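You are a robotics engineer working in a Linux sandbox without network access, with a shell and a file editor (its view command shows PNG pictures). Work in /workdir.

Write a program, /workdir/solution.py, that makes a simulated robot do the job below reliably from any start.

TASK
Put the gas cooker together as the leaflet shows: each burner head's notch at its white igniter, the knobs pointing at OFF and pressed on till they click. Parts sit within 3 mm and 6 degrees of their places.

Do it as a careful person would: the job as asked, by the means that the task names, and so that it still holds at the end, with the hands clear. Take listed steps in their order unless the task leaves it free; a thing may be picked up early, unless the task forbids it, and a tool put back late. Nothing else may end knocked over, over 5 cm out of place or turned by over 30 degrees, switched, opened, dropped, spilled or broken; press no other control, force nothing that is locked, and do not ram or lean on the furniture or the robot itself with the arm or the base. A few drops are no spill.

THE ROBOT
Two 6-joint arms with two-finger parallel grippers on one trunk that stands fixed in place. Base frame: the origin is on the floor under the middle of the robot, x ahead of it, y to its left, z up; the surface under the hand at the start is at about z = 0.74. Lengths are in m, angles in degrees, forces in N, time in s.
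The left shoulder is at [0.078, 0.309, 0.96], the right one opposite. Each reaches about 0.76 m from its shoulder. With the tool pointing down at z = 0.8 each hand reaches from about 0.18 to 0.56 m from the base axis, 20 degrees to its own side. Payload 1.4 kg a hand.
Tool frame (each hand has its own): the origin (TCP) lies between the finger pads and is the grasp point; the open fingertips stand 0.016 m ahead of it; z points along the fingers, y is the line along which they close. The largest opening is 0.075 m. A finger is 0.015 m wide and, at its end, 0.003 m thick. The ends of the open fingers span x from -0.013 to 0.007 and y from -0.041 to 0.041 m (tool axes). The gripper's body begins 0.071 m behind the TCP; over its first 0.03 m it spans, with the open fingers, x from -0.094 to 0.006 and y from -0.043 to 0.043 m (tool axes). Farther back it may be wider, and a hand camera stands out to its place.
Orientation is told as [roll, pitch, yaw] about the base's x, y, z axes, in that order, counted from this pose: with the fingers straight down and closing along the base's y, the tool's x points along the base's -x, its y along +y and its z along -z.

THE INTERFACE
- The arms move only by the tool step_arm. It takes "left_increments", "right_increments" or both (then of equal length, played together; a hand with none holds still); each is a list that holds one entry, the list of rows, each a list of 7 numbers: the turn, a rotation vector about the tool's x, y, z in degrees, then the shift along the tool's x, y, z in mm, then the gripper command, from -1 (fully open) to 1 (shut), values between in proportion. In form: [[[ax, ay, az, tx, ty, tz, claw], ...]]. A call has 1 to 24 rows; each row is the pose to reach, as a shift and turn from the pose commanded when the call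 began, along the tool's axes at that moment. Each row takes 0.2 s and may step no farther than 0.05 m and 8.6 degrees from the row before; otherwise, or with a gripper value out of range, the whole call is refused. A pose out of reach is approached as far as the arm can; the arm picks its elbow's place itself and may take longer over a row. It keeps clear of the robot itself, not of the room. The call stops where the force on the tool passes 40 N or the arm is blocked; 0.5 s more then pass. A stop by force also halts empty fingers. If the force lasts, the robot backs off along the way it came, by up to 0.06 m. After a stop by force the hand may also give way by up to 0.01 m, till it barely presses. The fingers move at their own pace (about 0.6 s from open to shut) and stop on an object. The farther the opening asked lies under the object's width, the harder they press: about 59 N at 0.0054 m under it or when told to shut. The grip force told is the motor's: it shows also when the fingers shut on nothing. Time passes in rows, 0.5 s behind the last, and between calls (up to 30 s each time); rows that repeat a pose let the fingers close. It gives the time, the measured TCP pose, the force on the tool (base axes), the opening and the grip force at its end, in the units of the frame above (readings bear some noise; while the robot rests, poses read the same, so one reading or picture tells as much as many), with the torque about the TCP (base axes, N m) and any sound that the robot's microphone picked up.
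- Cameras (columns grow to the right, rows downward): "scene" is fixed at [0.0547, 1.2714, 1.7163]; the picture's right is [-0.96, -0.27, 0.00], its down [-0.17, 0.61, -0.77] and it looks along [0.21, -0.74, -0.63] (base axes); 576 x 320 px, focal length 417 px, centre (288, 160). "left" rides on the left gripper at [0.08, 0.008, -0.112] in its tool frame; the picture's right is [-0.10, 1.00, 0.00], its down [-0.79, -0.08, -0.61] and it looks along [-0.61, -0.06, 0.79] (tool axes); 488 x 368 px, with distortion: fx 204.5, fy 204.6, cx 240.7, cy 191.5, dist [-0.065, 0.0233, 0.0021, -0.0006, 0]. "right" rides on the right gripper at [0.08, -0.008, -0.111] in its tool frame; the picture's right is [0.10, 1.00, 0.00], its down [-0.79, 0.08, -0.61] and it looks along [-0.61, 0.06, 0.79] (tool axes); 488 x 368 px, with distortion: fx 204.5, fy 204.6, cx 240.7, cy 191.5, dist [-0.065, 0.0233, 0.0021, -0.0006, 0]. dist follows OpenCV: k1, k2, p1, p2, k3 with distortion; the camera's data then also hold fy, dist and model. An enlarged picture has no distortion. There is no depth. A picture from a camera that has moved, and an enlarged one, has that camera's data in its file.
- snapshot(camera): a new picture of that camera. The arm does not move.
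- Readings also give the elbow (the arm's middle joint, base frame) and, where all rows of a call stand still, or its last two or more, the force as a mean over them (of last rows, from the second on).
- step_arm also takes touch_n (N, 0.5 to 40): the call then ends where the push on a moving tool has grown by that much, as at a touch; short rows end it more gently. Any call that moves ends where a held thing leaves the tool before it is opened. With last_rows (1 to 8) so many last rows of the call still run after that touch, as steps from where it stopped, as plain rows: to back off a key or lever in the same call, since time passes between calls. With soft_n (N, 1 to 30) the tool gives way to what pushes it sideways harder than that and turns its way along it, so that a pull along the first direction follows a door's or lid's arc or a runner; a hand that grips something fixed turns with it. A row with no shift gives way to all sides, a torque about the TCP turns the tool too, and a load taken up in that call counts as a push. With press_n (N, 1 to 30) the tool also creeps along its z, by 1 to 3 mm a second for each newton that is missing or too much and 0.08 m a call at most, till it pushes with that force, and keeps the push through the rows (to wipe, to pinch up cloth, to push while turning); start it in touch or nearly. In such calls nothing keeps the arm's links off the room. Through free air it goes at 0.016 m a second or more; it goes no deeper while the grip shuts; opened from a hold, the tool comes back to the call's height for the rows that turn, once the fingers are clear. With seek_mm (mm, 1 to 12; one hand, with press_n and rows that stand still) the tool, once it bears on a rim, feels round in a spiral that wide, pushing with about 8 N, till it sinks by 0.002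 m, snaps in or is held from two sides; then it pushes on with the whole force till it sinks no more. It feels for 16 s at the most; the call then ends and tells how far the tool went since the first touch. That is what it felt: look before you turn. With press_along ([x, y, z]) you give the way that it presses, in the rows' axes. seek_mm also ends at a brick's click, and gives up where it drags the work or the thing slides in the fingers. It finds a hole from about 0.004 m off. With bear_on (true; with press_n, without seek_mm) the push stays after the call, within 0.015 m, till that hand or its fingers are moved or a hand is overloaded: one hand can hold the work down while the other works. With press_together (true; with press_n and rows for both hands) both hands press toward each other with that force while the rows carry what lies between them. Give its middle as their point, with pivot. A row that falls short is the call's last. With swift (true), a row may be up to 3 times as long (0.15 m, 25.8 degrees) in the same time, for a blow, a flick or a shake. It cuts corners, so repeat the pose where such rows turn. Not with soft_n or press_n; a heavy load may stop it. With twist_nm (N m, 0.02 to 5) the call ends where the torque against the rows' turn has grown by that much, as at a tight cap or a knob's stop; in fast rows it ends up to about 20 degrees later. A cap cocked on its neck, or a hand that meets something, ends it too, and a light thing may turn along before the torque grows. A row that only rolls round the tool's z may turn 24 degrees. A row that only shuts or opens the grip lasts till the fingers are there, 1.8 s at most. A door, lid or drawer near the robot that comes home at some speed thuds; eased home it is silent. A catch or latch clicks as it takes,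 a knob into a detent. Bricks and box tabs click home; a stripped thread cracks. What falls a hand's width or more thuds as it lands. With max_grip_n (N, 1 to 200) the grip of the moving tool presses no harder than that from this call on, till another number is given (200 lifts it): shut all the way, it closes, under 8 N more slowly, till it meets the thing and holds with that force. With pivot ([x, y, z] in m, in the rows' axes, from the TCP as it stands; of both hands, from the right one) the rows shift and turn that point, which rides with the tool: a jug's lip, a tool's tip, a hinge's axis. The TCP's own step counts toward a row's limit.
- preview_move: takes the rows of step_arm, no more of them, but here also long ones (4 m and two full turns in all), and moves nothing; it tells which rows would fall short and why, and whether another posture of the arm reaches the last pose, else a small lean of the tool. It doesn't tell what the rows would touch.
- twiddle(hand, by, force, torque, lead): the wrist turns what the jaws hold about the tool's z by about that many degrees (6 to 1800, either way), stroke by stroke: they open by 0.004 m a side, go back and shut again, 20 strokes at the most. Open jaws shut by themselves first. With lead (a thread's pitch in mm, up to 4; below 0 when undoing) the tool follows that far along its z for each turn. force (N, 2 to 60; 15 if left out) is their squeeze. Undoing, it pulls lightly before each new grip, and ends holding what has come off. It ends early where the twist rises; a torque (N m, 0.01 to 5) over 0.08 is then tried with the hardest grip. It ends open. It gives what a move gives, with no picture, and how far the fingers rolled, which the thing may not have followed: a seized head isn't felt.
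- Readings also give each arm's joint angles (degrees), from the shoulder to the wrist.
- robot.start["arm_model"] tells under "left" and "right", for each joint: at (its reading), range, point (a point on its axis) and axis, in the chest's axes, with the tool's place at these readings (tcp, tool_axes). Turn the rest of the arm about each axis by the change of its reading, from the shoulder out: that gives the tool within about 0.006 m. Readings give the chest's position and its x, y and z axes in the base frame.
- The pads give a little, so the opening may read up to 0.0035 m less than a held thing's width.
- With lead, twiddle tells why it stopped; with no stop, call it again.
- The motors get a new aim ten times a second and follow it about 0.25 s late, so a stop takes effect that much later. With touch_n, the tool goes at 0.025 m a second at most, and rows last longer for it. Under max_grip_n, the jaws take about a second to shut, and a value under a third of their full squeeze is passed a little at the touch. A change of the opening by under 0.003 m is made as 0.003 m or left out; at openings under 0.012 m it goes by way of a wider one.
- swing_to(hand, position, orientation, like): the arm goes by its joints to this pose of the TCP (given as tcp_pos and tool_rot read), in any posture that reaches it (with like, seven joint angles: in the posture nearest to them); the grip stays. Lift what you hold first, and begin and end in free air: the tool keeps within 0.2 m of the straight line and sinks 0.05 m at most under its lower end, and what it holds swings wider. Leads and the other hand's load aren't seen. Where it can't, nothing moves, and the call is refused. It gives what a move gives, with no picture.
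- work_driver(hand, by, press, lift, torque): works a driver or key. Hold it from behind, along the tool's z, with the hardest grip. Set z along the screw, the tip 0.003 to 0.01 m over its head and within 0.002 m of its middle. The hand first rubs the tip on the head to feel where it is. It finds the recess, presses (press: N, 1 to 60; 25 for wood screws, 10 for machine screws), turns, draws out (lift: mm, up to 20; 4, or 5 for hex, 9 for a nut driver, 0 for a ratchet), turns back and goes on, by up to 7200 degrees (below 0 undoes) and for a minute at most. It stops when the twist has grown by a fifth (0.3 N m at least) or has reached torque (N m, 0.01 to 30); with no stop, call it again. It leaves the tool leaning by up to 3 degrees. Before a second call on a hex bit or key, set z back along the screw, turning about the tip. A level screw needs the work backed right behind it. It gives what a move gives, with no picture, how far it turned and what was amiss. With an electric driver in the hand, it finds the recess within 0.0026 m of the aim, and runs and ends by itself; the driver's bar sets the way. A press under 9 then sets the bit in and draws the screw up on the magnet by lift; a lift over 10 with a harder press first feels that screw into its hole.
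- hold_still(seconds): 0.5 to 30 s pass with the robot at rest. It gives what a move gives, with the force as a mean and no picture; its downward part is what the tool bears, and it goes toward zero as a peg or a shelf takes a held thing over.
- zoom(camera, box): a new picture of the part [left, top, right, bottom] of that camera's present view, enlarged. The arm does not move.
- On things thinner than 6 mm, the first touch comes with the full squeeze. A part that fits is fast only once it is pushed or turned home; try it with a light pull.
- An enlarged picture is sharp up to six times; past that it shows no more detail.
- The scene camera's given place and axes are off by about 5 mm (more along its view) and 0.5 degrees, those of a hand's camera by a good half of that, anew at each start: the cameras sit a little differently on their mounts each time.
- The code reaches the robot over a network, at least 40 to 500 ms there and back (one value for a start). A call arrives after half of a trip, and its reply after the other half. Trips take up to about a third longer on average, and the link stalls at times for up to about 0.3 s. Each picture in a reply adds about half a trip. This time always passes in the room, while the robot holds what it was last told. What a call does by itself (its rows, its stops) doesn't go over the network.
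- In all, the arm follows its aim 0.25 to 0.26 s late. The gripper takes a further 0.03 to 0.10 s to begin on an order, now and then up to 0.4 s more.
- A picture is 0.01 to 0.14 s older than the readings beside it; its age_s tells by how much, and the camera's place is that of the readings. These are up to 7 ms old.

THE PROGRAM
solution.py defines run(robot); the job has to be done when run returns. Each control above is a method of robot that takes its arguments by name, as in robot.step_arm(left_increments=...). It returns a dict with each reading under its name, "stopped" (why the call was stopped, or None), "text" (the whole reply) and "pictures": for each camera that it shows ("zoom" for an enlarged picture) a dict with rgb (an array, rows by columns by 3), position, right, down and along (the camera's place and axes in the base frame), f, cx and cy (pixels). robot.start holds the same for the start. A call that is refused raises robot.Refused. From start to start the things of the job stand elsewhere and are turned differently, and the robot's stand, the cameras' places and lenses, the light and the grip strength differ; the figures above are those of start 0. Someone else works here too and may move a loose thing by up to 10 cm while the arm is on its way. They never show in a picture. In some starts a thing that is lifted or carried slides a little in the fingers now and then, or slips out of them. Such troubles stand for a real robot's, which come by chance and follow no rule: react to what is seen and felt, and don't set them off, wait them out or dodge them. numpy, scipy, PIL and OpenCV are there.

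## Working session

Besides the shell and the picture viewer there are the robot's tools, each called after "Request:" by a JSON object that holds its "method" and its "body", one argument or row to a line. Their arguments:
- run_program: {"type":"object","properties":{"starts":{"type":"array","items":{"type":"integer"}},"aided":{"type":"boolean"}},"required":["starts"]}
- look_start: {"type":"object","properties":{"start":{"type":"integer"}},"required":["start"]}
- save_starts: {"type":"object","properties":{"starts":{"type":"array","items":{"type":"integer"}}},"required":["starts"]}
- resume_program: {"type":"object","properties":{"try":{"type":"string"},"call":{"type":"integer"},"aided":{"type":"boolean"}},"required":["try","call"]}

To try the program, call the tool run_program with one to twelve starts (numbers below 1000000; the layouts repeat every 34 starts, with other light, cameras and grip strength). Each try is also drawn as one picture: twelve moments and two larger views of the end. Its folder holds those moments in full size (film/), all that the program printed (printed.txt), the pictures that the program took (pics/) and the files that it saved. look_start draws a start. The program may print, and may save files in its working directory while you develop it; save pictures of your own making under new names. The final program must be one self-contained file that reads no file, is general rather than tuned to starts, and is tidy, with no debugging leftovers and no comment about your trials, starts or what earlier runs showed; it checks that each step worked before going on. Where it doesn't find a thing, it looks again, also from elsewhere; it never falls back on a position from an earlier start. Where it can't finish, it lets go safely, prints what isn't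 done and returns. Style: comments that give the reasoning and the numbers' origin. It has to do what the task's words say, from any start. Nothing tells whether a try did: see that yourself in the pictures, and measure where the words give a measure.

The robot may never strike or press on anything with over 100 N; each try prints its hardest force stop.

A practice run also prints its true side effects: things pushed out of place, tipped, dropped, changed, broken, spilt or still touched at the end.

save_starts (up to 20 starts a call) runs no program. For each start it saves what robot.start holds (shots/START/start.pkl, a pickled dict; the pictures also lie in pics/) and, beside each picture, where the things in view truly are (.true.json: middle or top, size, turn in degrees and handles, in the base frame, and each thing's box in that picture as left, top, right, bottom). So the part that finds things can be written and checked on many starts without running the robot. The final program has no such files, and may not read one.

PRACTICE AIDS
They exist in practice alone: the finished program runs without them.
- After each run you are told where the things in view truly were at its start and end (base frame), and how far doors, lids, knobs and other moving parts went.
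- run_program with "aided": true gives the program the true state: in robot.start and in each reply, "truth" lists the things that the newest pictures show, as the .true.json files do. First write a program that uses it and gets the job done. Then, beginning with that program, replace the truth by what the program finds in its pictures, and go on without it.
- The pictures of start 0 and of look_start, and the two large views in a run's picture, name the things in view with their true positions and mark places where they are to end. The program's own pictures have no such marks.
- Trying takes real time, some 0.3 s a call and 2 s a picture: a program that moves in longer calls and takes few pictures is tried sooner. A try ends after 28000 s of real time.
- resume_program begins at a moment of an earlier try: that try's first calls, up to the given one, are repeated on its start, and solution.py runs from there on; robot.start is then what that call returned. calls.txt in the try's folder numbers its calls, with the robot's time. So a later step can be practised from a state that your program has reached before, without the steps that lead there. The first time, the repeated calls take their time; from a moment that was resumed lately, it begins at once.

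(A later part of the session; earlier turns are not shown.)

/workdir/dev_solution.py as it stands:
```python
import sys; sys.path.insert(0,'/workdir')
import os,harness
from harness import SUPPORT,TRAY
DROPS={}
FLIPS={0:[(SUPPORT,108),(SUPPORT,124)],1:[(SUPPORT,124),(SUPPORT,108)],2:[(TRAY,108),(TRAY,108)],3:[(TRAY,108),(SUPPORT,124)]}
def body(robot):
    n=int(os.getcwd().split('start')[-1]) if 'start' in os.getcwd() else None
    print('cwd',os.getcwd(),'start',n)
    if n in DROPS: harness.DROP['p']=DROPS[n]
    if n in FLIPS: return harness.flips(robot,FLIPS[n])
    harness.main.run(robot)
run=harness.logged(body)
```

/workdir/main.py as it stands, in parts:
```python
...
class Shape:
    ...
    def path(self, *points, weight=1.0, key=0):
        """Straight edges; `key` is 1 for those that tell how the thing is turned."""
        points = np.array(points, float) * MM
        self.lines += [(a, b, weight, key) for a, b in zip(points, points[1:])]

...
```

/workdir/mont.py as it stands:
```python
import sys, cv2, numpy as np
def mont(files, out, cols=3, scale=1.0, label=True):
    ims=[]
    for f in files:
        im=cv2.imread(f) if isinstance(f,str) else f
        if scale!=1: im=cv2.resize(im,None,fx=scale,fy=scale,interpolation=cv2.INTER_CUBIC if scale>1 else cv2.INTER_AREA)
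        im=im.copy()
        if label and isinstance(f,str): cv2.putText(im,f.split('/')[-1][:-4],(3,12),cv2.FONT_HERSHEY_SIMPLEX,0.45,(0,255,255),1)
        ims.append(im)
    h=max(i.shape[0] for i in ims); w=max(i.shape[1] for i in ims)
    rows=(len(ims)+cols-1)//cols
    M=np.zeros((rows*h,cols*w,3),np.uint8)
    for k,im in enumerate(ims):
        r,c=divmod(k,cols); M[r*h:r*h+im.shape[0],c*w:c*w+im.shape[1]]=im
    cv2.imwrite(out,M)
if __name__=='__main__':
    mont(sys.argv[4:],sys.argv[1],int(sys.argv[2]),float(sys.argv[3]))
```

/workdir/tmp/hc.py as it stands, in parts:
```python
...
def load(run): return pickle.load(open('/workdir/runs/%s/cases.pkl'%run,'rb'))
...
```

View /workdir/tmp/m.png

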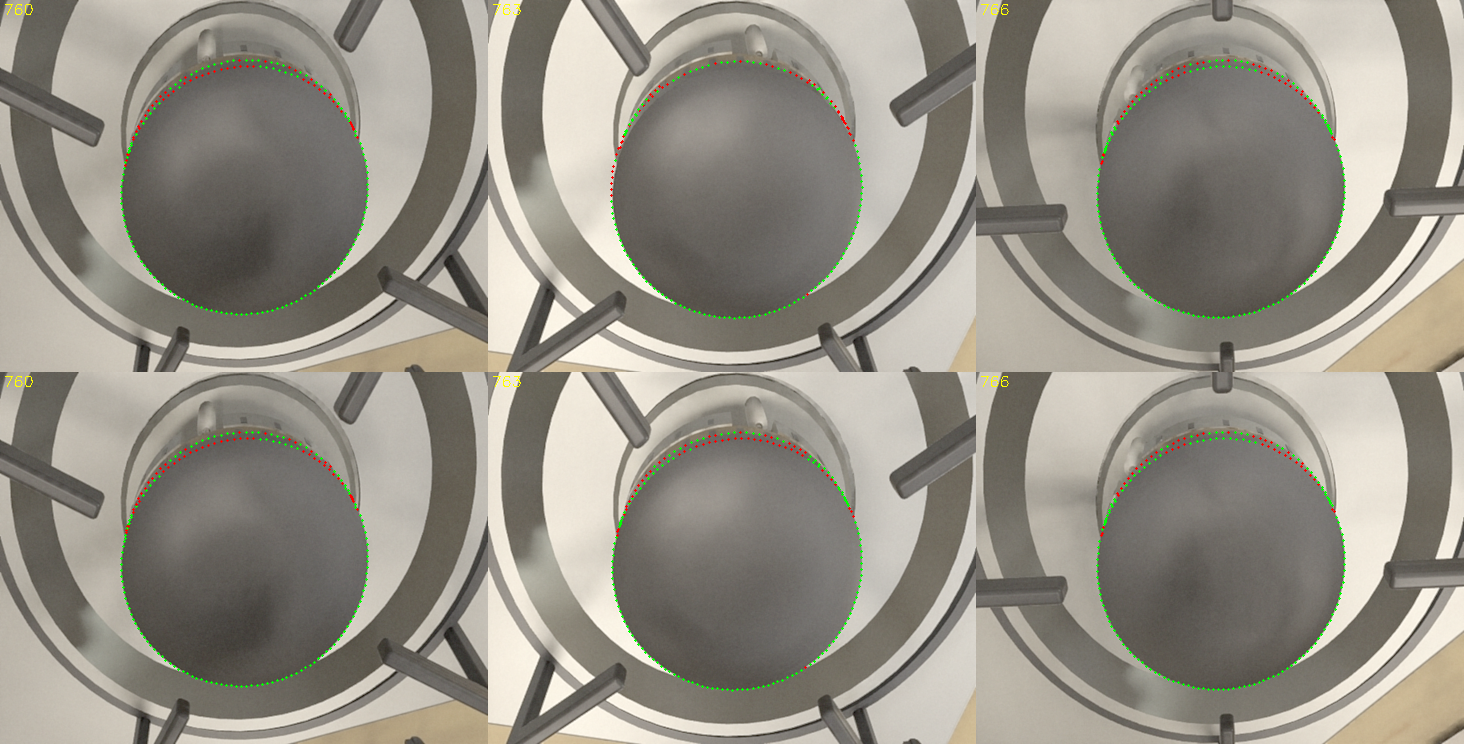

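```bash
cd /workdir; sed -i 's/^FLIPS=.*/FLIPS={}/' dev_solution.py; cp dev_solution.py solution.py; grep -n "is_home\|see_seated\|def logged\|def wrap\|def say" harness.py; wc -l harness.py; cat o.sh c.sh
```

```text
22:def wrap(fn,name):
162:around(Eyes,'see_seated',after=lambda r,e,a,p: print('   SEATED',p.kind.name,None if r is None else v6(between(p.seat,r))))
166:def logged(body):
210 harness.py
#!/bin/bash
# compact view of a run's out.txt
f=$(ls -d /workdir/runs/$1* | head -1)/out.txt
grep -v -E 'see_cooker  q0.(5[5-9]|[6-9])|see_load .* q0.[6-9]|^  File|^    [~^ ]+$' $f | cut -c1-${2:-160}
#!/bin/bash
# one line a stage; $2: grep pattern
./o.sh $1 170 | sed -n '/^looked/,$p' | grep -v -E 'see_cooker  q0.[45-9]|see_part .* q0.[7-9]|see_seated .* q0.[7-9]|may_go True' | sed -E 's/ +/ /g; s/\["(left|right) joints[^]]*\]"?,?\]?//; s/Trying anew, as/TRY/; s/; the commanded.*//; s/a move ended early: //; s/ swing 0//; s/ tilt 0 / /' | paste -sd' ' | sed -E 's/ (((large|small|pan|flame) )?(knob|tray|head|ring|cap|support) (left|right|NO) )/\n\1/g; s/ (INSPECT|tile|Stopped)/\n\1/g; s/miss //g; s/  +/ /g' | grep -E "${2:-.}" | cut -c1-${3:-900}
```

Request:
{"method": "run_program", "body": {
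  "starts": [159,161,153,149]
}}

```text
start 159: the program ran to its end; ended at 639 s after 478 calls; force stops 0; side effects: none; picture: runs/039_start159/film.png
truly, at the start (base frame, m): gas cooker middle [0.432, 0.121, 0.786], turned -86.0 degrees; burner tray middle [0.375, 0.484, 0.747], turned -24.0 degrees; large burner head middle [0.238, -0.085, 0.753], turned -26.0 degrees; brass flame ring middle [0.431, -0.218, 0.747], turned -46.0 degrees; large burner cap middle [0.238, 0.265, 0.747], turned -83.0 degrees; pan support middle [0.59, 0.509, 0.77], turned -60.0 degrees; burner tray middle [0.293, -0.257, 0.747], turned -85.0 degrees; small burner head middle [0.207, 0.371, 0.753], turned -36.0 degrees; small burner cap middle [0.239, 0.023, 0.747], turned -177.0 degrees; pan support middle [0.474, -0.371, 0.77], turned -18.0 degrees; control knob middle [0.25, 0.145, 0.75], turned -128.0 degrees; control knob middle [0.186, 0.183, 0.75], turned 121.0 degrees
truly, at the end (base frame, m): gas cooker middle [0.432, 0.121, 0.786], turned -86.0 degrees; burner tray middle [0.459, 0.236, 0.809], turned -46.0 degrees; large burner head middle [0.459, 0.236, 0.823], turned -86.0 degrees; brass flame ring middle [0.458, 0.236, 0.837], turned -12.0 degrees; large burner cap middle [0.458, 0.236, 0.846], turned -67.0 degrees; pan support middle [0.458, 0.236, 0.832], turned -86.0 degrees; burner tray middle [0.475, 0.032, 0.809], turned 39.0 degrees; small burner head middle [0.475, 0.033, 0.823], turned -84.0 degrees; small burner cap middle [0.474, 0.033, 0.837], turned -131.0 degrees; pan support middle [0.474, 0.031, 0.832], turned 4.0 degrees; control knob middle [0.338, 0.171, 0.816], turned -87.0 degrees
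The cooker is put together.
real 921s

start 161: the program ran to its end; ended at 893 s after 725 calls; force stops 0; side effects: none; picture: runs/039_start161/film.png
truly, at the start (base frame, m): gas cooker middle [0.587, 0.233, 0.786], turned 93.0 degrees; burner tray middle [0.512, 0.581, 0.747], turned -121.0 degrees; large burner head middle [0.401, -0.135, 0.753], turned 0.0 degrees; brass flame ring middle [0.445, -0.046, 0.747], turned -88.0 degrees; large burner cap middle [0.356, 0.349, 0.747], turned -80.0 degrees; pan support middle [0.715, 0.569, 0.77], turned 69.0 degrees; burner tray middle [0.477, -0.309, 0.747], turned 177.0 degrees; small burner head middle [0.363, 0.461, 0.753], turned 133.0 degrees; small burner cap middle [0.385, 0.063, 0.747], turned -48.0 degrees; pan support middle [0.651, -0.193, 0.77], turned 179.0 degrees; control knob middle [0.38, 0.153, 0.75], turned -102.0 degrees; control knob middle [0.361, 0.243, 0.75], turned -47.0 degrees
truly, at the end (base frame, m): gas cooker middle [0.587, 0.233, 0.786], turned 93.0 degrees; burner tray middle [0.546, 0.323, 0.809], turned -147.0 degrees; large burner head middle [0.556, 0.118, 0.823], turned 92.0 degrees; brass flame ring middle [0.556, 0.118, 0.837], turned -73.0 degrees; large burner cap middle [0.555, 0.118, 0.846], turned -106.0 degrees; pan support middle [0.545, 0.323, 0.832], turned 0.0 degrees; burner tray middle [0.556, 0.118, 0.809], turned -139.0 degrees; small burner head middle [0.547, 0.322, 0.823], turned 93.0 degrees; small burner cap middle [0.547, 0.322, 0.837], turned -115.0 degrees; pan support middle [0.555, 0.118, 0.832], turned -177.0 degrees; control knob middle [0.675, 0.272, 0.816], turned 106.0 degrees; control knob middle [0.68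, 0.18, 0.816], turned 92.0 degrees
Trying anew, as a move ended early: stopped in row 7 (left hand): the held thing left the tool; the commanded 
Trying anew, as the cooker is not seen clearly.
real 1957s

start 153: the program ran to its end; ended at 655 s after 468 calls; force stops 0; side effects: none; picture: runs/039_start153/film.png
truly, at the start (base frame, m): gas cooker middle [0.595, 0.204, 0.786], turned -91.0 degrees; burner tray middle [0.442, 0.646, 0.747], turned 172.0 degrees; large burner head middle [0.369, -0.036, 0.753], turned 167.0 degrees; brass flame ring middle [0.395, 0.067, 0.747], turned -83.0 degrees; large burner cap middle [0.379, 0.456, 0.747], turned -81.0 degrees; pan support middle [0.638, 0.635, 0.77], turned 148.0 degrees; burner tray middle [0.416, -0.185, 0.747], turned -108.0 degrees; small burner head middle [0.458, 0.479, 0.753], turned -4.0 degrees; small burner cap middle [0.381, 0.145, 0.747], turned -89.0 degrees; pan support middle [0.638, -0.131, 0.77], turned 138.0 degrees; control knob middle [0.397, 0.209, 0.75], turned -83.0 degrees; control knob middle [0.4, 0.273, 0.75], turned -50.0 degrees
truly, at the end (base frame, m): gas cooker middle [0.595, 0.204, 0.786], turned -91.0 degrees; burner tray middle [0.633, 0.316, 0.809], turned 119.0 degrees; large burner head middle [0.633, 0.317, 0.823], turned -91.0 degrees; brass flame ring middle [0.632, 0.316, 0.837], turned -43.0 degrees; large burner cap middle [0.633, 0.316, 0.846], turned -101.0 degrees; pan support middle [0.632, 0.315, 0.832], turned 179.0 degrees; burner tray middle [0.629, 0.112, 0.809], turned -98.0 degrees; small burner head middle [0.629, 0.112, 0.823], turned -90.0 degrees; small burner cap middle [0.63, 0.112, 0.837], turned -67.0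 degrees; pan support middle [0.628, 0.112, 0.832], turned 179.0 degrees; control knob middle [0.505, 0.171, 0.816], turned -91.0 degrees; control knob middle [0.506, 0.263, 0.816], turned -92.0 degrees
Trying anew, as a move ended early: stopped in row 6 (left hand): the held thing left the tool; the commanded 
The cooker is put together.
real 958s

start 149: the program ran to its end; ended at 744 s after 542 calls; force stops 1, the hardest at 43 N; side effects: none; picture: runs/039_start149/film.png
truly, at the start (base frame, m): gas cooker middle [0.571, 0.238, 0.786], turned 85.0 degrees; burner tray middle [0.486, 0.699, 0.747], turned 91.0 degrees; large burner head middle [0.342, -0.009, 0.753], turned -136.0 degrees; brass flame ring middle [0.349, 0.118, 0.747], turned -94.0 degrees; large burner cap middle [0.37, 0.466, 0.747], turned -52.0 degrees; pan support middle [0.755, 0.572, 0.77], turned 95.0 degrees; burner tray middle [0.473, -0.175, 0.747], turned 16.0 degrees; small burner head middle [0.325, 0.573, 0.753], turned -178.0 degrees; small burner cap middle [0.327, 0.19, 0.747], turned -90.0 degrees; pan support middle [0.675, -0.171, 0.77], turned -29.0 degrees; control knob middle [0.308, 0.259, 0.75], turned -36.0 degrees; control knob middle [0.374, 0.354, 0.75], turned -88.0 degrees
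truly, at the end (base frame, m): gas cooker middle [0.571, 0.238, 0.786], turned 85.0 degrees; burner tray middle [0.542, 0.331, 0.809], turned 45.0 degrees; large burner head middle [0.526, 0.128, 0.823], turned 88.0 degrees; brass flame ring middle [0.526, 0.127, 0.837], turned -80.0 degrees; large burner cap middle [0.527, 0.127, 0.846], turned -102.0 degrees; pan support middle [0.541, 0.333, 0.832], turned -5.0 degrees; burner tray middle [0.525, 0.127, 0.809], turned 44.0 degrees; small burner head middle [0.542, 0.331, 0.823], turned 85.0 degrees; small burner cap middle [0.542, 0.331, 0.837], turned -65.0 degrees; pan support middle [0.525, 0.126, 0.832], turned -4.0 degrees; control knob middle [0.656, 0.173, 0.816], turned 84.0 degrees; control knob middle [0.664, 0.265, 0.816], turned 85.0 degrees
Trying anew, as the pan support is not seen in the fingers.
The cooker is put together.
real 1201s
```

```bash
cd /workdir; sed -n 1,165p harness.py
```

```text
"""Dev-only: logs every fit with an overlay picture."""
import sys,pickle,time,inspect,os
sys.path[:0]=['/workdir','/workdir/tmp']
import main
from main import *
np.set_printoptions(precision=2,suppress=True,linewidth=200)
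NAMES={'burner tray':TRAY,'large burner head':LARGE_HEAD,'small burner head':SMALL_HEAD,'brass flame ring':RING,'large burner cap':LARGE_CAP,'small burner cap':SMALL_CAP,'pan support':SUPPORT,'control knob':KNOB}
LOG=[];N=[0];LAST=[None]
def v6(x): return '[%.1f %.1f %.1f|%.1f %.1f %.1f]'%(*(x[:3]/MM),*(x[3:]/DEG))
_init=View.__init__
def init(self,p): _init(self,p);self.pic={k:v for k,v in p.items()}
View.__init__=init
def overlay(view,members,T,blockers,name):
    im=cv2.resize(np.ascontiguousarray(view.pic['rgb'][...,::-1]),None,fx=1,fy=1)
    rows=view.outline(members,T,blockers,6)
    if len(rows):
        _,px,nm,_=view.across(rows,T);o,s=view.edges(px,nm,2)
        for p,oo,ss in zip(px,o,s): im[int(p[1]+.5),int(p[0]+.5)]=(0,255,0) if ss>.25 and abs(oo)<1 else (0,0,255)
    cv2.putText(im,name,(3,12),0,.45,(0,255,255),1)
    os.makedirs('ov',exist_ok=True);cv2.imwrite('ov/%s.png'%name.split()[0],im)
depth=[0]
def wrap(fn,name):
    def f(*a,**k):
        depth[0]+=1
        try: s=fn(*a,**k)
        finally: depth[0]-=1
        if depth[0]==0:
            b=inspect.signature(fn).bind(*a,**k);b.apply_defaults();A=b.arguments
            views=A.get('views') or [A['view']];members=A.get('members') or A['kind'].members
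            who=sys._getframe(1).f_code.co_name;N[0]+=1
            tag='%03d_%s %s q%.2f k%.2f'%(N[0],who,A['kind'].name if 'kind' in A else '',s.quality,s.keyed)
            if not (who in('see_cooker','see_dial') and name=='search' and s.quality>.55) and who not in QUIET: print('    ',tag,v6(between(A['prior'],s.place)))
            overlay(views[-1],members,s.place,A['blockers'],tag)
            LOG.append(dict(n=N[0],who=who,kind=A['kind'].name if 'kind' in A else None,pics=[v.pic for v in views],place=s.place,prior=A['prior'],members=members,blockers=A['blockers'],quality=s.quality,keyed=s.keyed,cov=s.covariance,doubt=A['doubt'],
               arms=[dict(q=a.q.copy(),play=a.play,mount=a.mount,eye=a.eye,width=a.width) for a in LAST[0].arms] if LAST[0] else None,cooker=LAST[0].cooker))
        return s
    return f
QUIET=set()
for n in('fit','search','locate'): setattr(main,n,wrap(getattr(main,n),n))
_w=World.__init__
def winit(self,robot): _w(self,robot);LAST[0]=self
World.__init__=winit
_note=Arm.note
def note(self,reply):
    _note(self,reply)
    t=reply.get('text','')
    extra=[l for l in t.split('\n') if l and not l.startswith(('time:','left_','right_','chest'))]
    if hasattr(self,'lens') and (reply.get('stopped') or 'out of reach' in t or 'leant' in t or any(w in t.lower() for w in('click','thud','crack','sound','heard'))): print('    !!',reply.get('time'),reply.get('stopped'),[e[:200] for e in extra])
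Arm.note=note
_send=Arm.send
def send(self,aims,**k):
    r=_send(self,aims,**k);lag=(aims[-1]-self.q)/DEG
    if np.abs(lag).max()>2.2 and not k: print('    lag',lag,'q',self.q/DEG,[l[:300] for l in self.reply['text'].split('\n') if l and not l.startswith(('time:','left_','right_','chest'))])
    return r
Arm.send=send
MOVES=[]
_follow=Arm.follow
def follow(self,path,speed=.15,free=True,push=0.0):
    q0=self.q.copy() ;lag=self.lag.copy();_follow(self,path,speed,free,push)
    MOVES.append(dict(arm=self.name,q0=q0,path=np.array(path),aim=self.aim,q=self.q.copy(),play=self.play,lag=lag,free=free,load=self.load.kind.name if self.load else None,speed=speed,n=N[0]))
Arm.follow=follow
def truth_parts(world,robot):
    T=robot.start['truth']
    world.parts=[Part(NAMES[t['name']],flat(*t['centre'][:2],TABLE,t['yaw']*DEG+NAMES[t['name']].yaw)) for t in T if t['name'] in NAMES]
    world.note_ground()
def compare(world,robot):
    T=[t for t in robot.start.get('truth',[]) if t['name'] in NAMES]
    o=[]
    for p in world.parts:
        c=[t for t in T if NAMES[t['name']] is p.kind]
        if c:
            t=min(c,key=lambda t:np.linalg.norm(p.place[:2,3]-t['centre'][:2]));d=(p.place[:2,3]-t['centre'][:2])/MM
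            o.append('%s %.0f,%.0f'%(p.kind.name,*d)+(' %.0f'%(((yaw_of(p.place)-p.kind.yaw)/DEG-t['yaw']+180/p.kind.folds)%(360/p.kind.folds)-180/p.kind.folds) if p.kind.folds else ''))
    print('SURVEY',len(world.parts),'; '.join(o))
CASES=[];TRUTH=[None];PIC=[None]
def freeze(world):
    return dict(state=world.state.copy(),cov=world.covariance.copy(),sides=list(world.sides),ground=world.ground,parts=[(q.kind.name,q.place,q.seat,q.held,q.home) for q in world.parts],
        arms=[dict(q=a.q.copy(),play=a.play,mount=a.mount,width=a.width,opening=a.opening) for a in world.arms])
def true_of(kinds):
    return ['%s %s t%.0f'%(NAMES[t['name']].name,t['centre'],t.get('tilt',-1)) for t in TRUTH[0] or [] if NAMES.get(t['name']) in kinds]
_pic=Arm.picture
def pic(self,*a,**k):
    v=_pic(self,*a,**k);PIC[0]=v.pic;return v
Arm.picture=pic
_cand=Eyes.candidates
def cand(self,arm,target,least):
    fr=freeze(self.world);t0=time.process_time();r=_cand(self,arm,target,least)
    if self.world.ground is not None:
        CASES.append(dict(what='cand',world=fr,arm=arm.name,args=(target,least),pic=PIC[0],truth=TRUTH[0],n=N[0]))
        print('  tile',arm.name,target,' '.join('%s:%.2f@%.2f,%.2f,%.2f'%(c[1].name.replace(' ','_'),c[0],*c[2]) for c in r[:4]),len(r),'cpu %.0f'%(time.process_time()-t0),'TRUE',true_of(self.missing()))
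    return r
Eyes.candidates=cand
_id=Eyes.identify
def ident(self,arm,guess,where):
    n=len(LOG);m=len(self.world.parts);fr=freeze(self.world);_id(self,arm,guess,where);new=self.world.parts[-1] if len(self.world.parts)>m else None
    if self.world.ground is not None:
        CASES.append(dict(what='id',world=fr,arm=arm.name,args=(guess.name,where),pic=PIC[0],truth=TRUTH[0],n=n+1))
        ls=sorted([l for l in LOG[n:] if l['kind']],key=lambda l:-l['quality'])[:3]
        print('    id',guess.name,where,' '.join('%d %s:%.2f/%.2f/t%.0f'%(l['n'],l['kind'].replace(' ','_'),l['quality'],l['keyed'],tilt_of(arm.eye@l['place'])/DEG) for l in ls),'->',
              '%s %s tilt %.0f'%(new.kind.name,carried(new.place,new.kind.height/2*UP).round(3).tolist(),tilt_of(new.place)/DEG) if new else None)
Eyes.identify=ident
QUIET.update({'set_mount','scan_for_cooker','identify','<dictcomp>','<listcomp>','look_for_new'})
U=np.array([MM]*3+[DEG]*3);SEAT=[None];PLANS=[]
def around(cls,name,before=None,after=None):
    fn=getattr(cls,name)
    def f(*a,**k):
        if before: before(*a,**k)
        r=fn(*a,**k)
        if after: after(r,*a,**k)
        return r
    setattr(cls,name,f)
def now(): return max(a.reply['time'] for a in LAST[0].arms)
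def plan_after(p,w,part,seat):
    PLANS.append(dict(world=freeze(w),part=w.parts.index(part),seat=seat));pickle.dump(PLANS,open('plans.pkl','wb'))
    if p.arm is None: return print(part.kind.name,'NO PLAN')
    print(part.kind.name,p.arm.name,'cost %.1f lean %.0f span %.0f swing %.0f'%(p.cost,math.acos(-p.grasp.tool(part.place)[2,2])/DEG,p.grasp.span/MM,yaw_of(p.grasp.swing)/DEG),'from',part.place[:3,3].round(3).tolist(),'tilt %.0f'%(tilt_of(part.place)/DEG),'via %s'%p.spot[:2,3] if p.spot is not None else 'ASIDE' if p.seat is None else '','t=%.0f'%now())
around(main,'make_plan',after=plan_after)
def pick_after(r,job,part,arm,g):
    print('   held',v6(between(inverse(g.place),part.held)),'width %.1f'%(arm.width/MM)) if r else print('   NOT THERE')
around(Job,'pick',after=pick_after)
around(Arm,'hold',before=lambda a,p: p and print('   at',v6(between(p.grasp.place,inverse(p.held)))))
around(Arm,'may_go',after=lambda r,*a: print('   may_go',r))
around(Job,'put_on',before=lambda j,a,s: SEAT.__setitem__(0,s))
around(Arm,'hold',before=lambda a,p: p is None and print('   release',a.load.kind.name,a.load.place[:3,3].round(3).tolist(),'tilt %.0f'%(tilt_of(a.load.place)/DEG),'lean %.0f'%(math.acos(-a.tool[2,2])/DEG)) if p is None and (a.load.seat is None) else None)
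around(Job,'put_down',before=lambda j,a,s=None: SEAT.__setitem__(0,None))
around(Job,'inspect',before=lambda j: print('INSPECT t=%.0f'%now()))
DROP=dict(p=0.0);DROPPED=set();RNG=[None]
_travel=main.travel
def travel(world,arm,goal):
    # practice only: let the part go on the way, to get parts that lie anyhow
    part=arm.load
    if part and SEAT[0] is not None and sys._getframe(1).f_code.co_name=='put_on':
        key=(part.kind.name,round(SEAT[0][0,3],2));rng=RNG[0]
        if key not in DROPPED:
            DROPPED.add(key)
            if rng.random()<DROP['p']*(1 if part.kind.rim else .6):
                rest(world,world.other(arm));way=find_way(world,arm,goal)
                arm.follow(way[:max(2,int(len(way)*rng.choice([.15,.25,.5,.8,.95])))],.15)
                if part.kind.rim and rng.random()<DROP.get('tilt',.6):
                    with suppress(Trouble):
                        T=raised(arm.tool,.02);lean=math.asin(T[2,0]);a=(rng.uniform(35,75)*DEG)*(-1 if lean<-.3 else 1 if lean>.2 else rng.choice([-1,1]))
                        for k in (1,.7,.4):
                            G=T@pose(turn_y(k*a))
                            if arm.joints(G) is not None and clearance(carried(G,hand_points(OPEN)),world.obstacles()+[(TABLE_TOP,np.eye(4))])>.01:
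                                arm.follow([arm.joints(T),arm.joints(G)],.15);break
                print('   TEST DROP',(arm.tool@part.held)[:3,3].round(3).tolist(),'tilt %.0f'%(tilt_of(arm.tool@part.held)/DEG))
                arm.set_fingers(OPEN);arm.follow(arm.line(arm.tool,raised(arm.tool,.01)))
                raise Trouble('test: the held thing left the tool')
    _travel(world,arm,goal)
main.travel=travel
class Spy:
    def __init__(self,r): self._r=r
    def __getattr__(self,k):
        v=getattr(self._r,k)
        if k not in('zoom','snapshot'): return v
        def f(**a):
            r=v(**a);TRUTH[0]=r.get('truth');return r
        return f
def miss(r,f):
    print('   miss',v6(between(shifted(f.home,-f.shift*turn_z(math.atan2(f.arm.eye[1,2],f.arm.eye[0,2]))[:,0]),f.arm.tool@f.arm.load.held)),*(['d%.1f,%.1f,%.1f'%tuple(f.offset/MM)] if f.kind is KNOB else []))
around(Fitting,'look',after=miss)
around(Eyes,'see_seated',after=lambda r,e,a,p: print('   SEATED',p.kind.name,None if r is None else v6(between(p.seat,r))))
around(Arm,'press',before=lambda a,f,g: print('   press',f))
around(Arm,'rub',before=lambda *a: print('   rub'))
around(Job,'look_round',after=lambda r,j: (compare(j.world,j.eyes.robot),print('looked t=%.0f'%now())))
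```

```bash
cd /workdir; cp main.py solution.py; ./c.sh 039_start161 '^knob|INSPECT|Stopped|A knob' 2600 | tail -8; tail -5 runs/039_start161/out.txt | cut -c1-200
```

```text
knob left cost 4.9 lean 0 span 11 from [0.348, 0.252, 0.74] via [0.38 0.07] t=453 at [0.5 1.2 -0.2|-0.3 -0.0 0.0] held [0.0 0.6 1.3|-0.1 0.2 0.3] width 11.2 release knob [0.379, 0.072, 0.741] lean 0
knob left cost 5.1 lean 12 span 11 from [0.37, 0.163, 0.74] via [0.36 0.47] t=484 at [1.0 1.5 0.3|0.0 -0.0 -0.0] held [0.1 2.2 2.0|-0.2 -0.3 -0.0] width 11.0 release knob [0.36, 0.471, 0.74] lean 12
knob left cost 2.8 lean 34 span 34 from [0.36, 0.47, 0.74] t=512 at [0.3 1.1 -0.2|-0.0 0.2 0.5] held [0.4 0.3 1.5|-1.0 0.4 -0.0] width 33.5 341_see_cooker q0.27 k0.34 [4.0 8.2 -0.2|0.4 0.7 0.4] 342_see_cooker q0.33 k0.46 [2.7 6.5 -6.8|0.2 -0.1 -0.3] TRY the cooker is not seen clearly. release knob [0.402, 0.512, 0.74] tilt 1 lean 33
INSPECT t=547 SEATED pan support [-1.5 0.4 0.0|0.1 -0.1 0.4] SEATED pan support [0.7 -0.9 0.0|0.0 0.0 -0.2] SEATED small cap [-0.1 -0.5 0.0|0.2 -0.1 0.0] SEATED large cap [-0.2 0.1 0.0|-0.0 -0.1 -0.1] SEATED tray [0.3 -0.2 0.0|0.0 0.1 0.0] SEATED tray [0.0 0.3 0.0|0.1 -0.0 0.0]
knob left cost 2.4 lean 34 span 34 from [0.4, 0.51, 0.74] t=564 at [0.8 -0.7 0.5|0.0 0.0 -0.1] held [0.5 -1.6 0.3|-0.5 -0.8 -5.1] width 31.9 [3.3 5.1 27.5|7.1 2.0 1.4] d1.4,0.3,-0.4 [2.6 -2.3 13.8|-0.5 -0.4 0.1] d1.2,0.2,0.6 [-1.1 -12.6 13.8|10.4 4.6 0.4] d1.3,0.3,-0.7 [0.6 -0.5 12.5|0.3 -0.1 0.6] d1.0,0.3,-0.3 [-1.0 -2.7 10.8|-0.7 -0.0 -0.1] d0.4,-0.0,0.5 rub [-0.2 1.9 9.9|0.4 0.1 -0.2] d1.2,0.4,-0.4 press 4 392_see_dial q0.55 k0.00 [-0.4 -0.4 0.6|0.1 0.0 0.0] [0.3 -0.8 0.1|0.2 0.1 -0.6] d0.4,-0.4,0.6 press 16 396_see_dial q0.54 k0.00 [-0.3 -0.3 0.5|0.1 0.0 0.0] [0.2 -0.7 0.1|0.2 -0.4 0.1] d0.4,-0.3,0.5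 press 24 400_see_dial q0.54 k0.00 [-0.2 -0.2 0.5|0.0 0.0 0.0] [0.3 -0.7 0.2|0.1 -0.9 -0.5] d0.2,-0.2,0.5 press 30 !! 615.7 stopped in row 9 (left hand): the arm was blocked (hand on something outside) 404_see_dial q0.48 k0.00 [0.6 0.2 0.5|-0.0 0.0 0.0] [0.8 0.5 1.1|-0.2 -0.9 0.6] d0.2,-0.2,0.5 press 34 !! 620.0 stopped in row 8 (left hand): the arm was blocked (hand on something outside) 409_see_dial q0.52 k0.00 [0.4 -0.0 0.4|0.0 0.0 0.0] [0.3 0.6 0.9|0.2 -1.0 -0.4] d-0.0,0.4,0.4 [-0.7 1.8 13.9|0.2 0.1 0.3] d1.4,0.4,-0.7 [-1.4 0.6 14.7|-0.1 0.1 0.1] d0.8,0.9,-0.2 [-1.9 1.1 14.5|0.2 0.1 -0.3] d0.8,0.9,-0.2 425_see_cooker q0.37 k0.56 [0.6 -1.7 0.1|0.3 0.1 0.5] [-0.6 -2.1 12.4|-1.6 -0.1 0.3] d0.7,1.0,1.7 rub [-0.8 2.3 10.5|1.9 0.4 -1.5] d1.8,0.4,-0.7 [-0.7 2.3 10.4|1.9 0.4 -1.6] d1.7,0.4,-0.6 [1.1 0.7 12.6|0.5 -0.1 0.0] d1.5,0.4,-0.5 [-1.1 -2.7 16.4|-0.3 0.2 -0.3] d1.6,0.5,-0.6 [-0.7 -0.9 15.1|-0.2 0.1 0.1] d0.4,0.1,-0.1 [-1.7 -2.7 13.6|-0.5 0.4 -0.4] d0.6,0.1,-0.0 rub [0.1 0.2 6.3|1.2 0.1 -1.0] d0.8,-0.2,-0.2 press 4 460_see_dial q0.53 k0.00 [0.4 0.1 0.5|0.0 0.0 0.0] [0.3 -0.4 0.3|-0.1 -0.2 0.4] d-0.1,0.4,0.5 press 16 465_see_dial q0.55 k0.00 [0.5 0.1 0.5|-0.0 0.0 0.0] [0.4 -0.1 0.4|-0.0 -0.5 0.3] d-0.2,0.5,0.5 press 24 469_see_cooker q0.38 k0.37 [-0.2 -0.3 -0.0|-0.2 -0.0 -0.0] 470_see_dial q0.52 k0.00 [-0.2 -0.2 0.4|0.0 0.0 0.0] [0.2 -0.7 0.3|-0.1 -0.8 -0.4] d0.2,-0.2,0.4 press 30 !! 688.3 stopped in row 9 (left hand): the arm was blocked (hand on something outside) 474_see_cooker q0.36 k0.31 [0.0 -0.1 0.2|-0.1 0.1 -0.2] 475_see_dial q0.50 k0.00 [-0.4 -0.2 0.1|0.0 -0.0 0.0] [0.1 -0.1 1.3|0.2 -0.5 -0.1] d0.2,-0.2,0.4 press 34 !! 695.4 stopped in row 8 (left hand): the arm was blocked (hand on something outside) 479_see_cooker q0.37 k0.47 [0.0 0.2 -0.0|0.1 0.1 -0.0] 480_see_dial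 q0.53 k0.00 [0.4 0.1 1.0|0.0 -0.0 -0.0] [0.1 -0.4 1.0|-0.9 -0.6 -0.7] d-0.1,0.4,1.0 484_see_cooker q0.37 k0.45 [0.0 0.2 0.2|0.2 0.1 -0.1] [0.4 0.1 1.4|-1.0 -0.7 -0.1] d0.1,0.7,0.7 [
knob left cost 3.1 lean 42 span 34 from [0.38, 0.07, 0.74] t=816 at [-0.6 0.6 -0.1|-0.0 -0.3 -0.2] held [-0.4 -1.5 -0.1|0.3 -0.3 8.1] width 31.9 [-0.6 0.9 38.0|-0.7 -0.4 1.0] d1.9,0.4,-0.5 [-2.5 1.6 14.9|0.3 0.1 -0.1] d1.7,-0.4,-0.7 [-2.1 -0.2 15.5|-0.0 0.2 -0.6] d1.7,-0.5,-0.6 [-1.2 -0.5 14.4|-0.1 0.1 0.0] d1.4,-0.3,-0.4 [-0.4 1.4 15.4|0.4 -0.1 0.3] d1.6,-0.4,-0.8 [-1.6 -1.1 11.3|-0.3 0.2 -0.5] d1.2,-0.2,-0.3 rub [0.2 1.6 7.9|0.5 -0.5 -0.2] d1.5,0.3,-0.4 press 4 [-0.5 -0.5 0.5|-0.8 -0.0 -0.0] d0.5,1.2,1.1 press 16 [-0.7 -0.2 0.6|-0.1 0.1 -0.1] d0.5,1.2,0.5 press 24 !! 864.8 None 'heard: snap', 'stops so far: 5'] SEATED knob [1.0 -0.4 0.0|0.1 -0.0 -0.5]
INSPECT t=869 613_see_seated pan support q0.57 k0.39 [-0.3 -0.8 1.1|-0.4 -0.0 -1.5] SEATED pan support [0.1 -0.4 0.0|-0.4 -0.0 -1.5] SEATED pan support [-0.1 0.0 0.0|-0.0 0.1 -0.2] SEATED small cap [0.1 -0.2 0.0|-0.2 0.0 -0.0] SEATED large cap [-0.3 0.2 0.0|0.0 -0.0 -0.1] SEATED tray [0.2 0.1 0.0|0.3 -0.3 0.0] SEATED tray [0.1 0.2 0.0|0.1 -0.1 0.0] A knob has clicked on, but it is not seen to point at OFF. real 1957s
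     627_see_cooker  q0.66 k0.66 [-0.1 -0.7 -0.5|-0.1 0.2 -0.0]
     628_see_seated tray q0.96 k0.00 [0.2 -0.1 -0.3|0.1 -0.1 0.0]
   SEATED tray [0.1 0.2 0.0|0.1 -0.1 0.0]
A knob has clicked on, but it is not seen to point at OFF.
real 1957s
```

```bash
cd /workdir; ./c.sh 039_start149 'TRY|force|!!.*stopped' 1500 | cut -c1-1500
```

```text
large cap left cost 1.5 lean 24 span 58 from [0.374, 0.47, 0.74] t=342 at [1.6 0.1 -0.2|-0.1 0.3 0.0] held [1.1 0.5 0.9|0.4 -0.2 0.0] width 57.3 [2.3 2.1 32.5|0.8 -0.1 -0.5] [-0.7 -1.2 11.5|0.1 0.1 -0.0] [-0.1 0.8 3.2|-0.2 -0.3 -0.0] press 4 !! 367.3 stopped in row 8 (left hand): the force on the tool passed its limit at 43 N (the readings are from after the stop) [-9.0 3.0 12.2|3.5 0.8 0.6] [-1.5 0.6 7.8|1.0 0.3 0.2] [-0.8 1.2 9.1|-0.1 -0.1 0.1] [-0.7 1.2 9.2|-0.1 -0.1 0.2] [0.3 1.4 2.8|0.4 -0.1 0.1] press 4 [0.3 1.4 2.8|0.4 -0.2 0.0] press 4 [0.5 1.5 2.9|0.6 -0.2 -0.1] SEATED large cap [0.2 2.7 0.0|-0.2 -0.3 -0.1]
pan support left cost 7.2 lean 55 span 3 swing -37 from [0.767, 0.573, 0.74] t=394 251_see_part pan support q0.67 k0.61 [3.7 -1.2 4.4|0.6 -0.2 -1.3] 252_see_part pan support q0.63 k0.61 [-2.4 0.6 3.5|0.5 -0.2 0.2] at [0.9 0.3 0.4|-0.1 -0.2 0.0] lag [ 0.1 -2.57 -0.44 -1.72 0.1 -0.02] q [19.5 72.8 43.3 11.9 5.9 0.1] 'stops so far: 1, the 253_see_load pan support q0.44 k0.52 [0.5 5.5 -1.3|-0.0 0.1 -0.8] held [0.4 0.0 0.7|-0.2 -0.1 -0.0] width 3.5 254_see_load pan support q0.24 k0.28 [-0.2 2.5 0.6|-8.8 -0.6 0.1] TRY the pan support is not seen in the fingers. 255_see_load pan support q0.53 k0.36 [-0.2 -3.0 -5.6|-19.0 0.0 0.2] lag [ 0.05 4.28 1.13 -8.2 0.41 -0.23] q [ 22.1 64.6 78.6 -34.4 1.9 -3.5] 'stops so far: 1 release pan support [0.772, 0.574, 0.764] tilt 1 lean 73 lag [ 0.15 3.48 1.13 -2.4 0.51 -0.13] q [ 22. 65.4 78.6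 -40.2 1.8 -3.6] 'stops so far: 1
```

```bash
cd /workdir; ./c.sh 039_start161 '^knob.*t=564' 9000 | cut -c2600-5200 | sed -E 's/[0-9]+_see_(dial|cooker) q[0-9.]+ k[0-9.]+ \[[^]]*\] //g'; grep -n "def knob_shape" -A26 src/b_shapes.py; grep -n "def add_dial" -A14 src/b_shapes.py; ls runs/039_start161/ov | grep -E "^(3[4-9]|4[0-9]|5[0-9]).*see_(load|seated|part)" | tr '\n' ' ' | sed 's/_see_//g; s/.png//g'
```

```text
[0.1 2.5 12.3|1.1 0.1 -0.8] d1.5,0.3,-0.8 [1.2 -0.6 17.0|-0.7 0.3 0.2] d0.8,0.4,0.4 [0.1 2.0 17.6|0.6 -0.1 0.7] d1.6,0.5,-0.5 [-1.3 -0.4 10.5|-0.6 -0.0 0.4] d1.2,0.0,0.3 rub [-0.3 1.7 9.6|-0.0 0.1 -1.4] d1.2,0.2,-0.4 press 4 [0.1 -0.5 0.9|-0.9 -0.0 0.0] d-0.3,0.7,1.1 press 16 [0.1 -0.1 0.4|-0.3 -0.0 -0.1] d-0.3,0.6,0.5 press 24 [0.3 -0.6 0.8|-1.1 -0.6 -0.2] d-0.0,0.7,1.0 press 30 !! 752.8 stopped in row 9 (left hand): the arm was blocked (hand on something outside) [5.5 -2.7 1.6|0.5 0.2 3.2] d-0.0,0.7,1.0 [-0.2 -0.0 2.1|0.5 0.3 -0.7] d0.1,0.3,0.5 [0.3 -0.3 18.4|-1.4 0.4 -0.0] d1.3,0.6,0.8 [-0.8 -1.3 13.4|0.2 0.3 0.9] d1.1,0.8,-0.7 rub [-0.0 0.9 7.3|0.2 -0.2 -1.5] d1.0,0.2,-0.4 press 4 [0.1 -0.4 0.8|-0.2 0.2 0.1] d-0.3,0.7,0.6 press 16 [0.1 -0.4 1.5|-0.4 -0.4 0.5] d-0.4,0.8,0.5 press 24 !! 801.1 None 'heard: snap', 'stops so far: 5'] 559_see_seated knob q0.67 k0.18 [0.4 -0.2 -0.1|0.2 -0.3 5.1] SEATED knob None 562_see_seated knob q0.65 k0.24 [0.3 -0.4 0.0|0.3 0.1 3.0] SEATED knob None SEATED knob [0.0 -0.1 0.0|0.2 -0.2 13.5] 568_see_seated knob q0.61 k0.25 [0.1 -0.7 0.9|-0.5 0.1 -0.8] SEATED knob None
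222:def knob_shape():
223-    """The white line is at +y."""
224-    s = Shape()
225-    s.arc(16.88, 8.94)
226-    s.arc(17.87, 0)
227-    s.arc(3, 0, weight=2, under=True)
228-    s.tube(16.88, 0, 8.94, weight=0)
229-    s.handle(5.65, 16.5, 8.94, 20.7, 2.35)
230-    s.path(*[(x, y, 21.05) for x, y in ((-1.06, 3.9), (-1.06, 16.45), (1.06, 16.45), (1.06, 3.9), (-1.06, 3.9))],
231-           weight=2, key=1)
232-    return s
233-
234-
235-# A finger in the tool's frame: x, z and how thick it is there.  The first row is the corner of
236-# its tip on the camera's side, which is the lowest point of a hand that leans.
237-FINGER = np.array([(6.5, 16, 3.1), (-6, 16, 3.1), (-26, -11.5, 7.8), (7, -11.5, 7.8),
238-                   (8.3, -54, 24.4), (-58, -54, 24.4), (-92, -71, 30), (8.3, -71, 30)])
239-# By touch, its back is fuller than it looks.
240-FINGER_BACK = np.array([(-33, -16, 9), (-50, -28, 13), (-73, -38, 17), (-92, -54, 24), (-92, -71, 30)])
241-TIP = np.array([FINGER[0, 0], 0, FINGER[0, 1]]) * MM
242-
243-
244-def finger_edges(width):
245-    """The outlines of the fingers that their own camera sees."""
246-    s = Shape()
247-    half = width / MM / 2
248-    for side in (-1, 1):
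146:def add_dial(s, x=0, y=0, mark_weight=1):
147-    """A spindle with its collar and the triangle that marks OFF."""
148-    for radius, z in ((11, 0), (11, 3), (1.8, 14.5)):
149-        s.arc(radius, z, (x, y))
150-    s.tube(11, 0, 3, (x, y), weight=0)
151-    s.tube(2.8, 3, 12.5, (x, y))
152-    s.path((x, y + 22, 0), (x + 4.45, y + 33, 0), (x - 4.45, y + 33, 0), (x, y + 22, 0), weight=mark_weight)
153-    return s
154-
155-
156-def tray_shape():
157-    s = Shape()
158-    for radius, z, weight in ((68, 14, 1), (63.4, 14, 1), (54.5, 3, 1), (34.6, 3, 1), (34.6, 0, 0.5)):
159-        s.arc(radius, z, weight=weight)
160-    s.tube(54.5, 0, 3, bore=34.6, weight=0)
340load 343load 346seated 349seated 352seated 355seated 358seated 361seated 362part 363part 364load 365load 369load 373load 377load 381load 385load 389load 393load 397load 401load 405load 410load 414load 418load 422load 427load 431load 435load 439load 443load 447load 451load 456load 461load 466load 471load 476load 481load 486load 490load 494load 498load 503load 508load 513load 518load 523load 528load 533load 537load 542load 547load 552load 559seated 562seated 565seated 568seated 569part 570part 571load 572load 576load 580load 584load 588load 592load 596load 
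```

```bash
cd /workdir; O=runs/039_start161/ov; python mont.py tmp/m.png 4 0.75 $O/363_see_part.png $O/364_see_load.png $O/365_see_load.png $O/389_see_load.png $O/393_see_load.png $O/552_see_load.png $O/559_see_seated.png $O/565_see_seated.png; ./o.sh 039_start161 | grep -E "^ +(36[2-5]|559|56[2-9])_"; python - <<'E'
import pickle,sys
sys.path[:0]=['/workdir','/workdir/tmp']
from main import *
L=pickle.load(open('runs/039_start161/log.pkl','rb'))
for l in L:
    if l['kind']=='knob' and 335<l['n']<600 and l['who'] in('see_load','see_part'):
        h=l['arms'][0]['mount']@l['place']
        print('%d:q%.2f/k%.2f/%.0f'%(l['n'],l['quality'],l['keyed'],math.degrees(math.atan2(h[1,1],h[1,0]))),end=' ')
E
```

```text
     362_see_part knob q0.90 k0.91 [-2.3 -2.9 0.3|-0.4 -0.5 -0.1]
     363_see_part knob q0.88 k0.94 [-0.7 -0.0 0.7|-0.6 -0.6 -0.2]
     559_see_seated knob q0.67 k0.18 [0.4 -0.2 -0.1|0.2 -0.3 5.1]
     562_see_seated knob q0.65 k0.24 [0.3 -0.4 0.0|0.3 0.1 3.0]
     565_see_seated knob q0.84 k0.93 [0.1 -0.1 -0.1|0.2 -0.2 13.5]
     568_see_seated knob q0.61 k0.25 [0.1 -0.7 0.9|-0.5 0.1 -0.8]
     569_see_part knob q0.89 k0.91 [2.2 2.4 0.4|0.2 -0.4 0.0]
336:q0.88/k0.87/-180 337:q0.87/k0.87/-30 338:q0.88/k0.91/-30 339:q0.92/k0.84/-30 340:q0.79/k0.87/-30 343:q0.92/k0.87/-29 362:q0.90/k0.91/10 363:q0.88/k0.94/10 364:q0.83/k0.79/15 365:q0.91/k0.84/14 369:q0.92/k0.81/14 373:q0.83/k0.37/14 377:q0.81/k0.27/13 381:q0.82/k0.23/13 385:q0.82/k0.25/13 389:q0.75/k0.23/13 393:q0.80/k0.45/13 397:q0.77/k0.34/13 401:q0.79/k0.32/12 405:q0.78/k0.40/12 410:q0.84/k0.44/11 414:q0.87/k0.52/12 418:q0.87/k0.52/12 422:q0.85/k0.52/12 427:q0.88/k0.48/12 431:q0.88/k0.50/12 435:q0.87/k0.50/12 439:q0.87/k0.51/12 443:q0.87/k0.50/12 447:q0.85/k0.50/12 451:q0.88/k0.48/12 456:q0.81/k0.47/12 461:q0.82/k0.48/12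 466:q0.81/k0.42/12 471:q0.80/k0.40/12 476:q0.81/k0.45/13 481:q0.76/k0.42/12 486:q0.86/k0.45/12 490:q0.83/k0.39/12 494:q0.86/k0.38/13 498:q0.85/k0.42/12 503:q0.87/k0.48/12 508:q0.79/k0.48/12 513:q0.80/k0.46/12 518:q0.81/k0.42/12 523:q0.85/k0.43/13 528:q0.85/k0.39/13 533:q0.86/k0.37/13 537:q0.84/k0.31/13 542:q0.84/k0.47/12 547:q0.79/k0.38/13 552:q0.78/k0.41/12 569:q0.89/k0.91/-10 570:q0.90/k0.92/-10 571:q0.85/k0.83/-18 572:q0.91/k0.81/-19 576:q0.90/k0.80/-19 580:q0.90/k0.80/-19 584:q0.91/k0.80/-19 588:q0.91/k0.80/-19 592:q0.92/k0.80/-19 596:q0.90/k0.81/-19 
```

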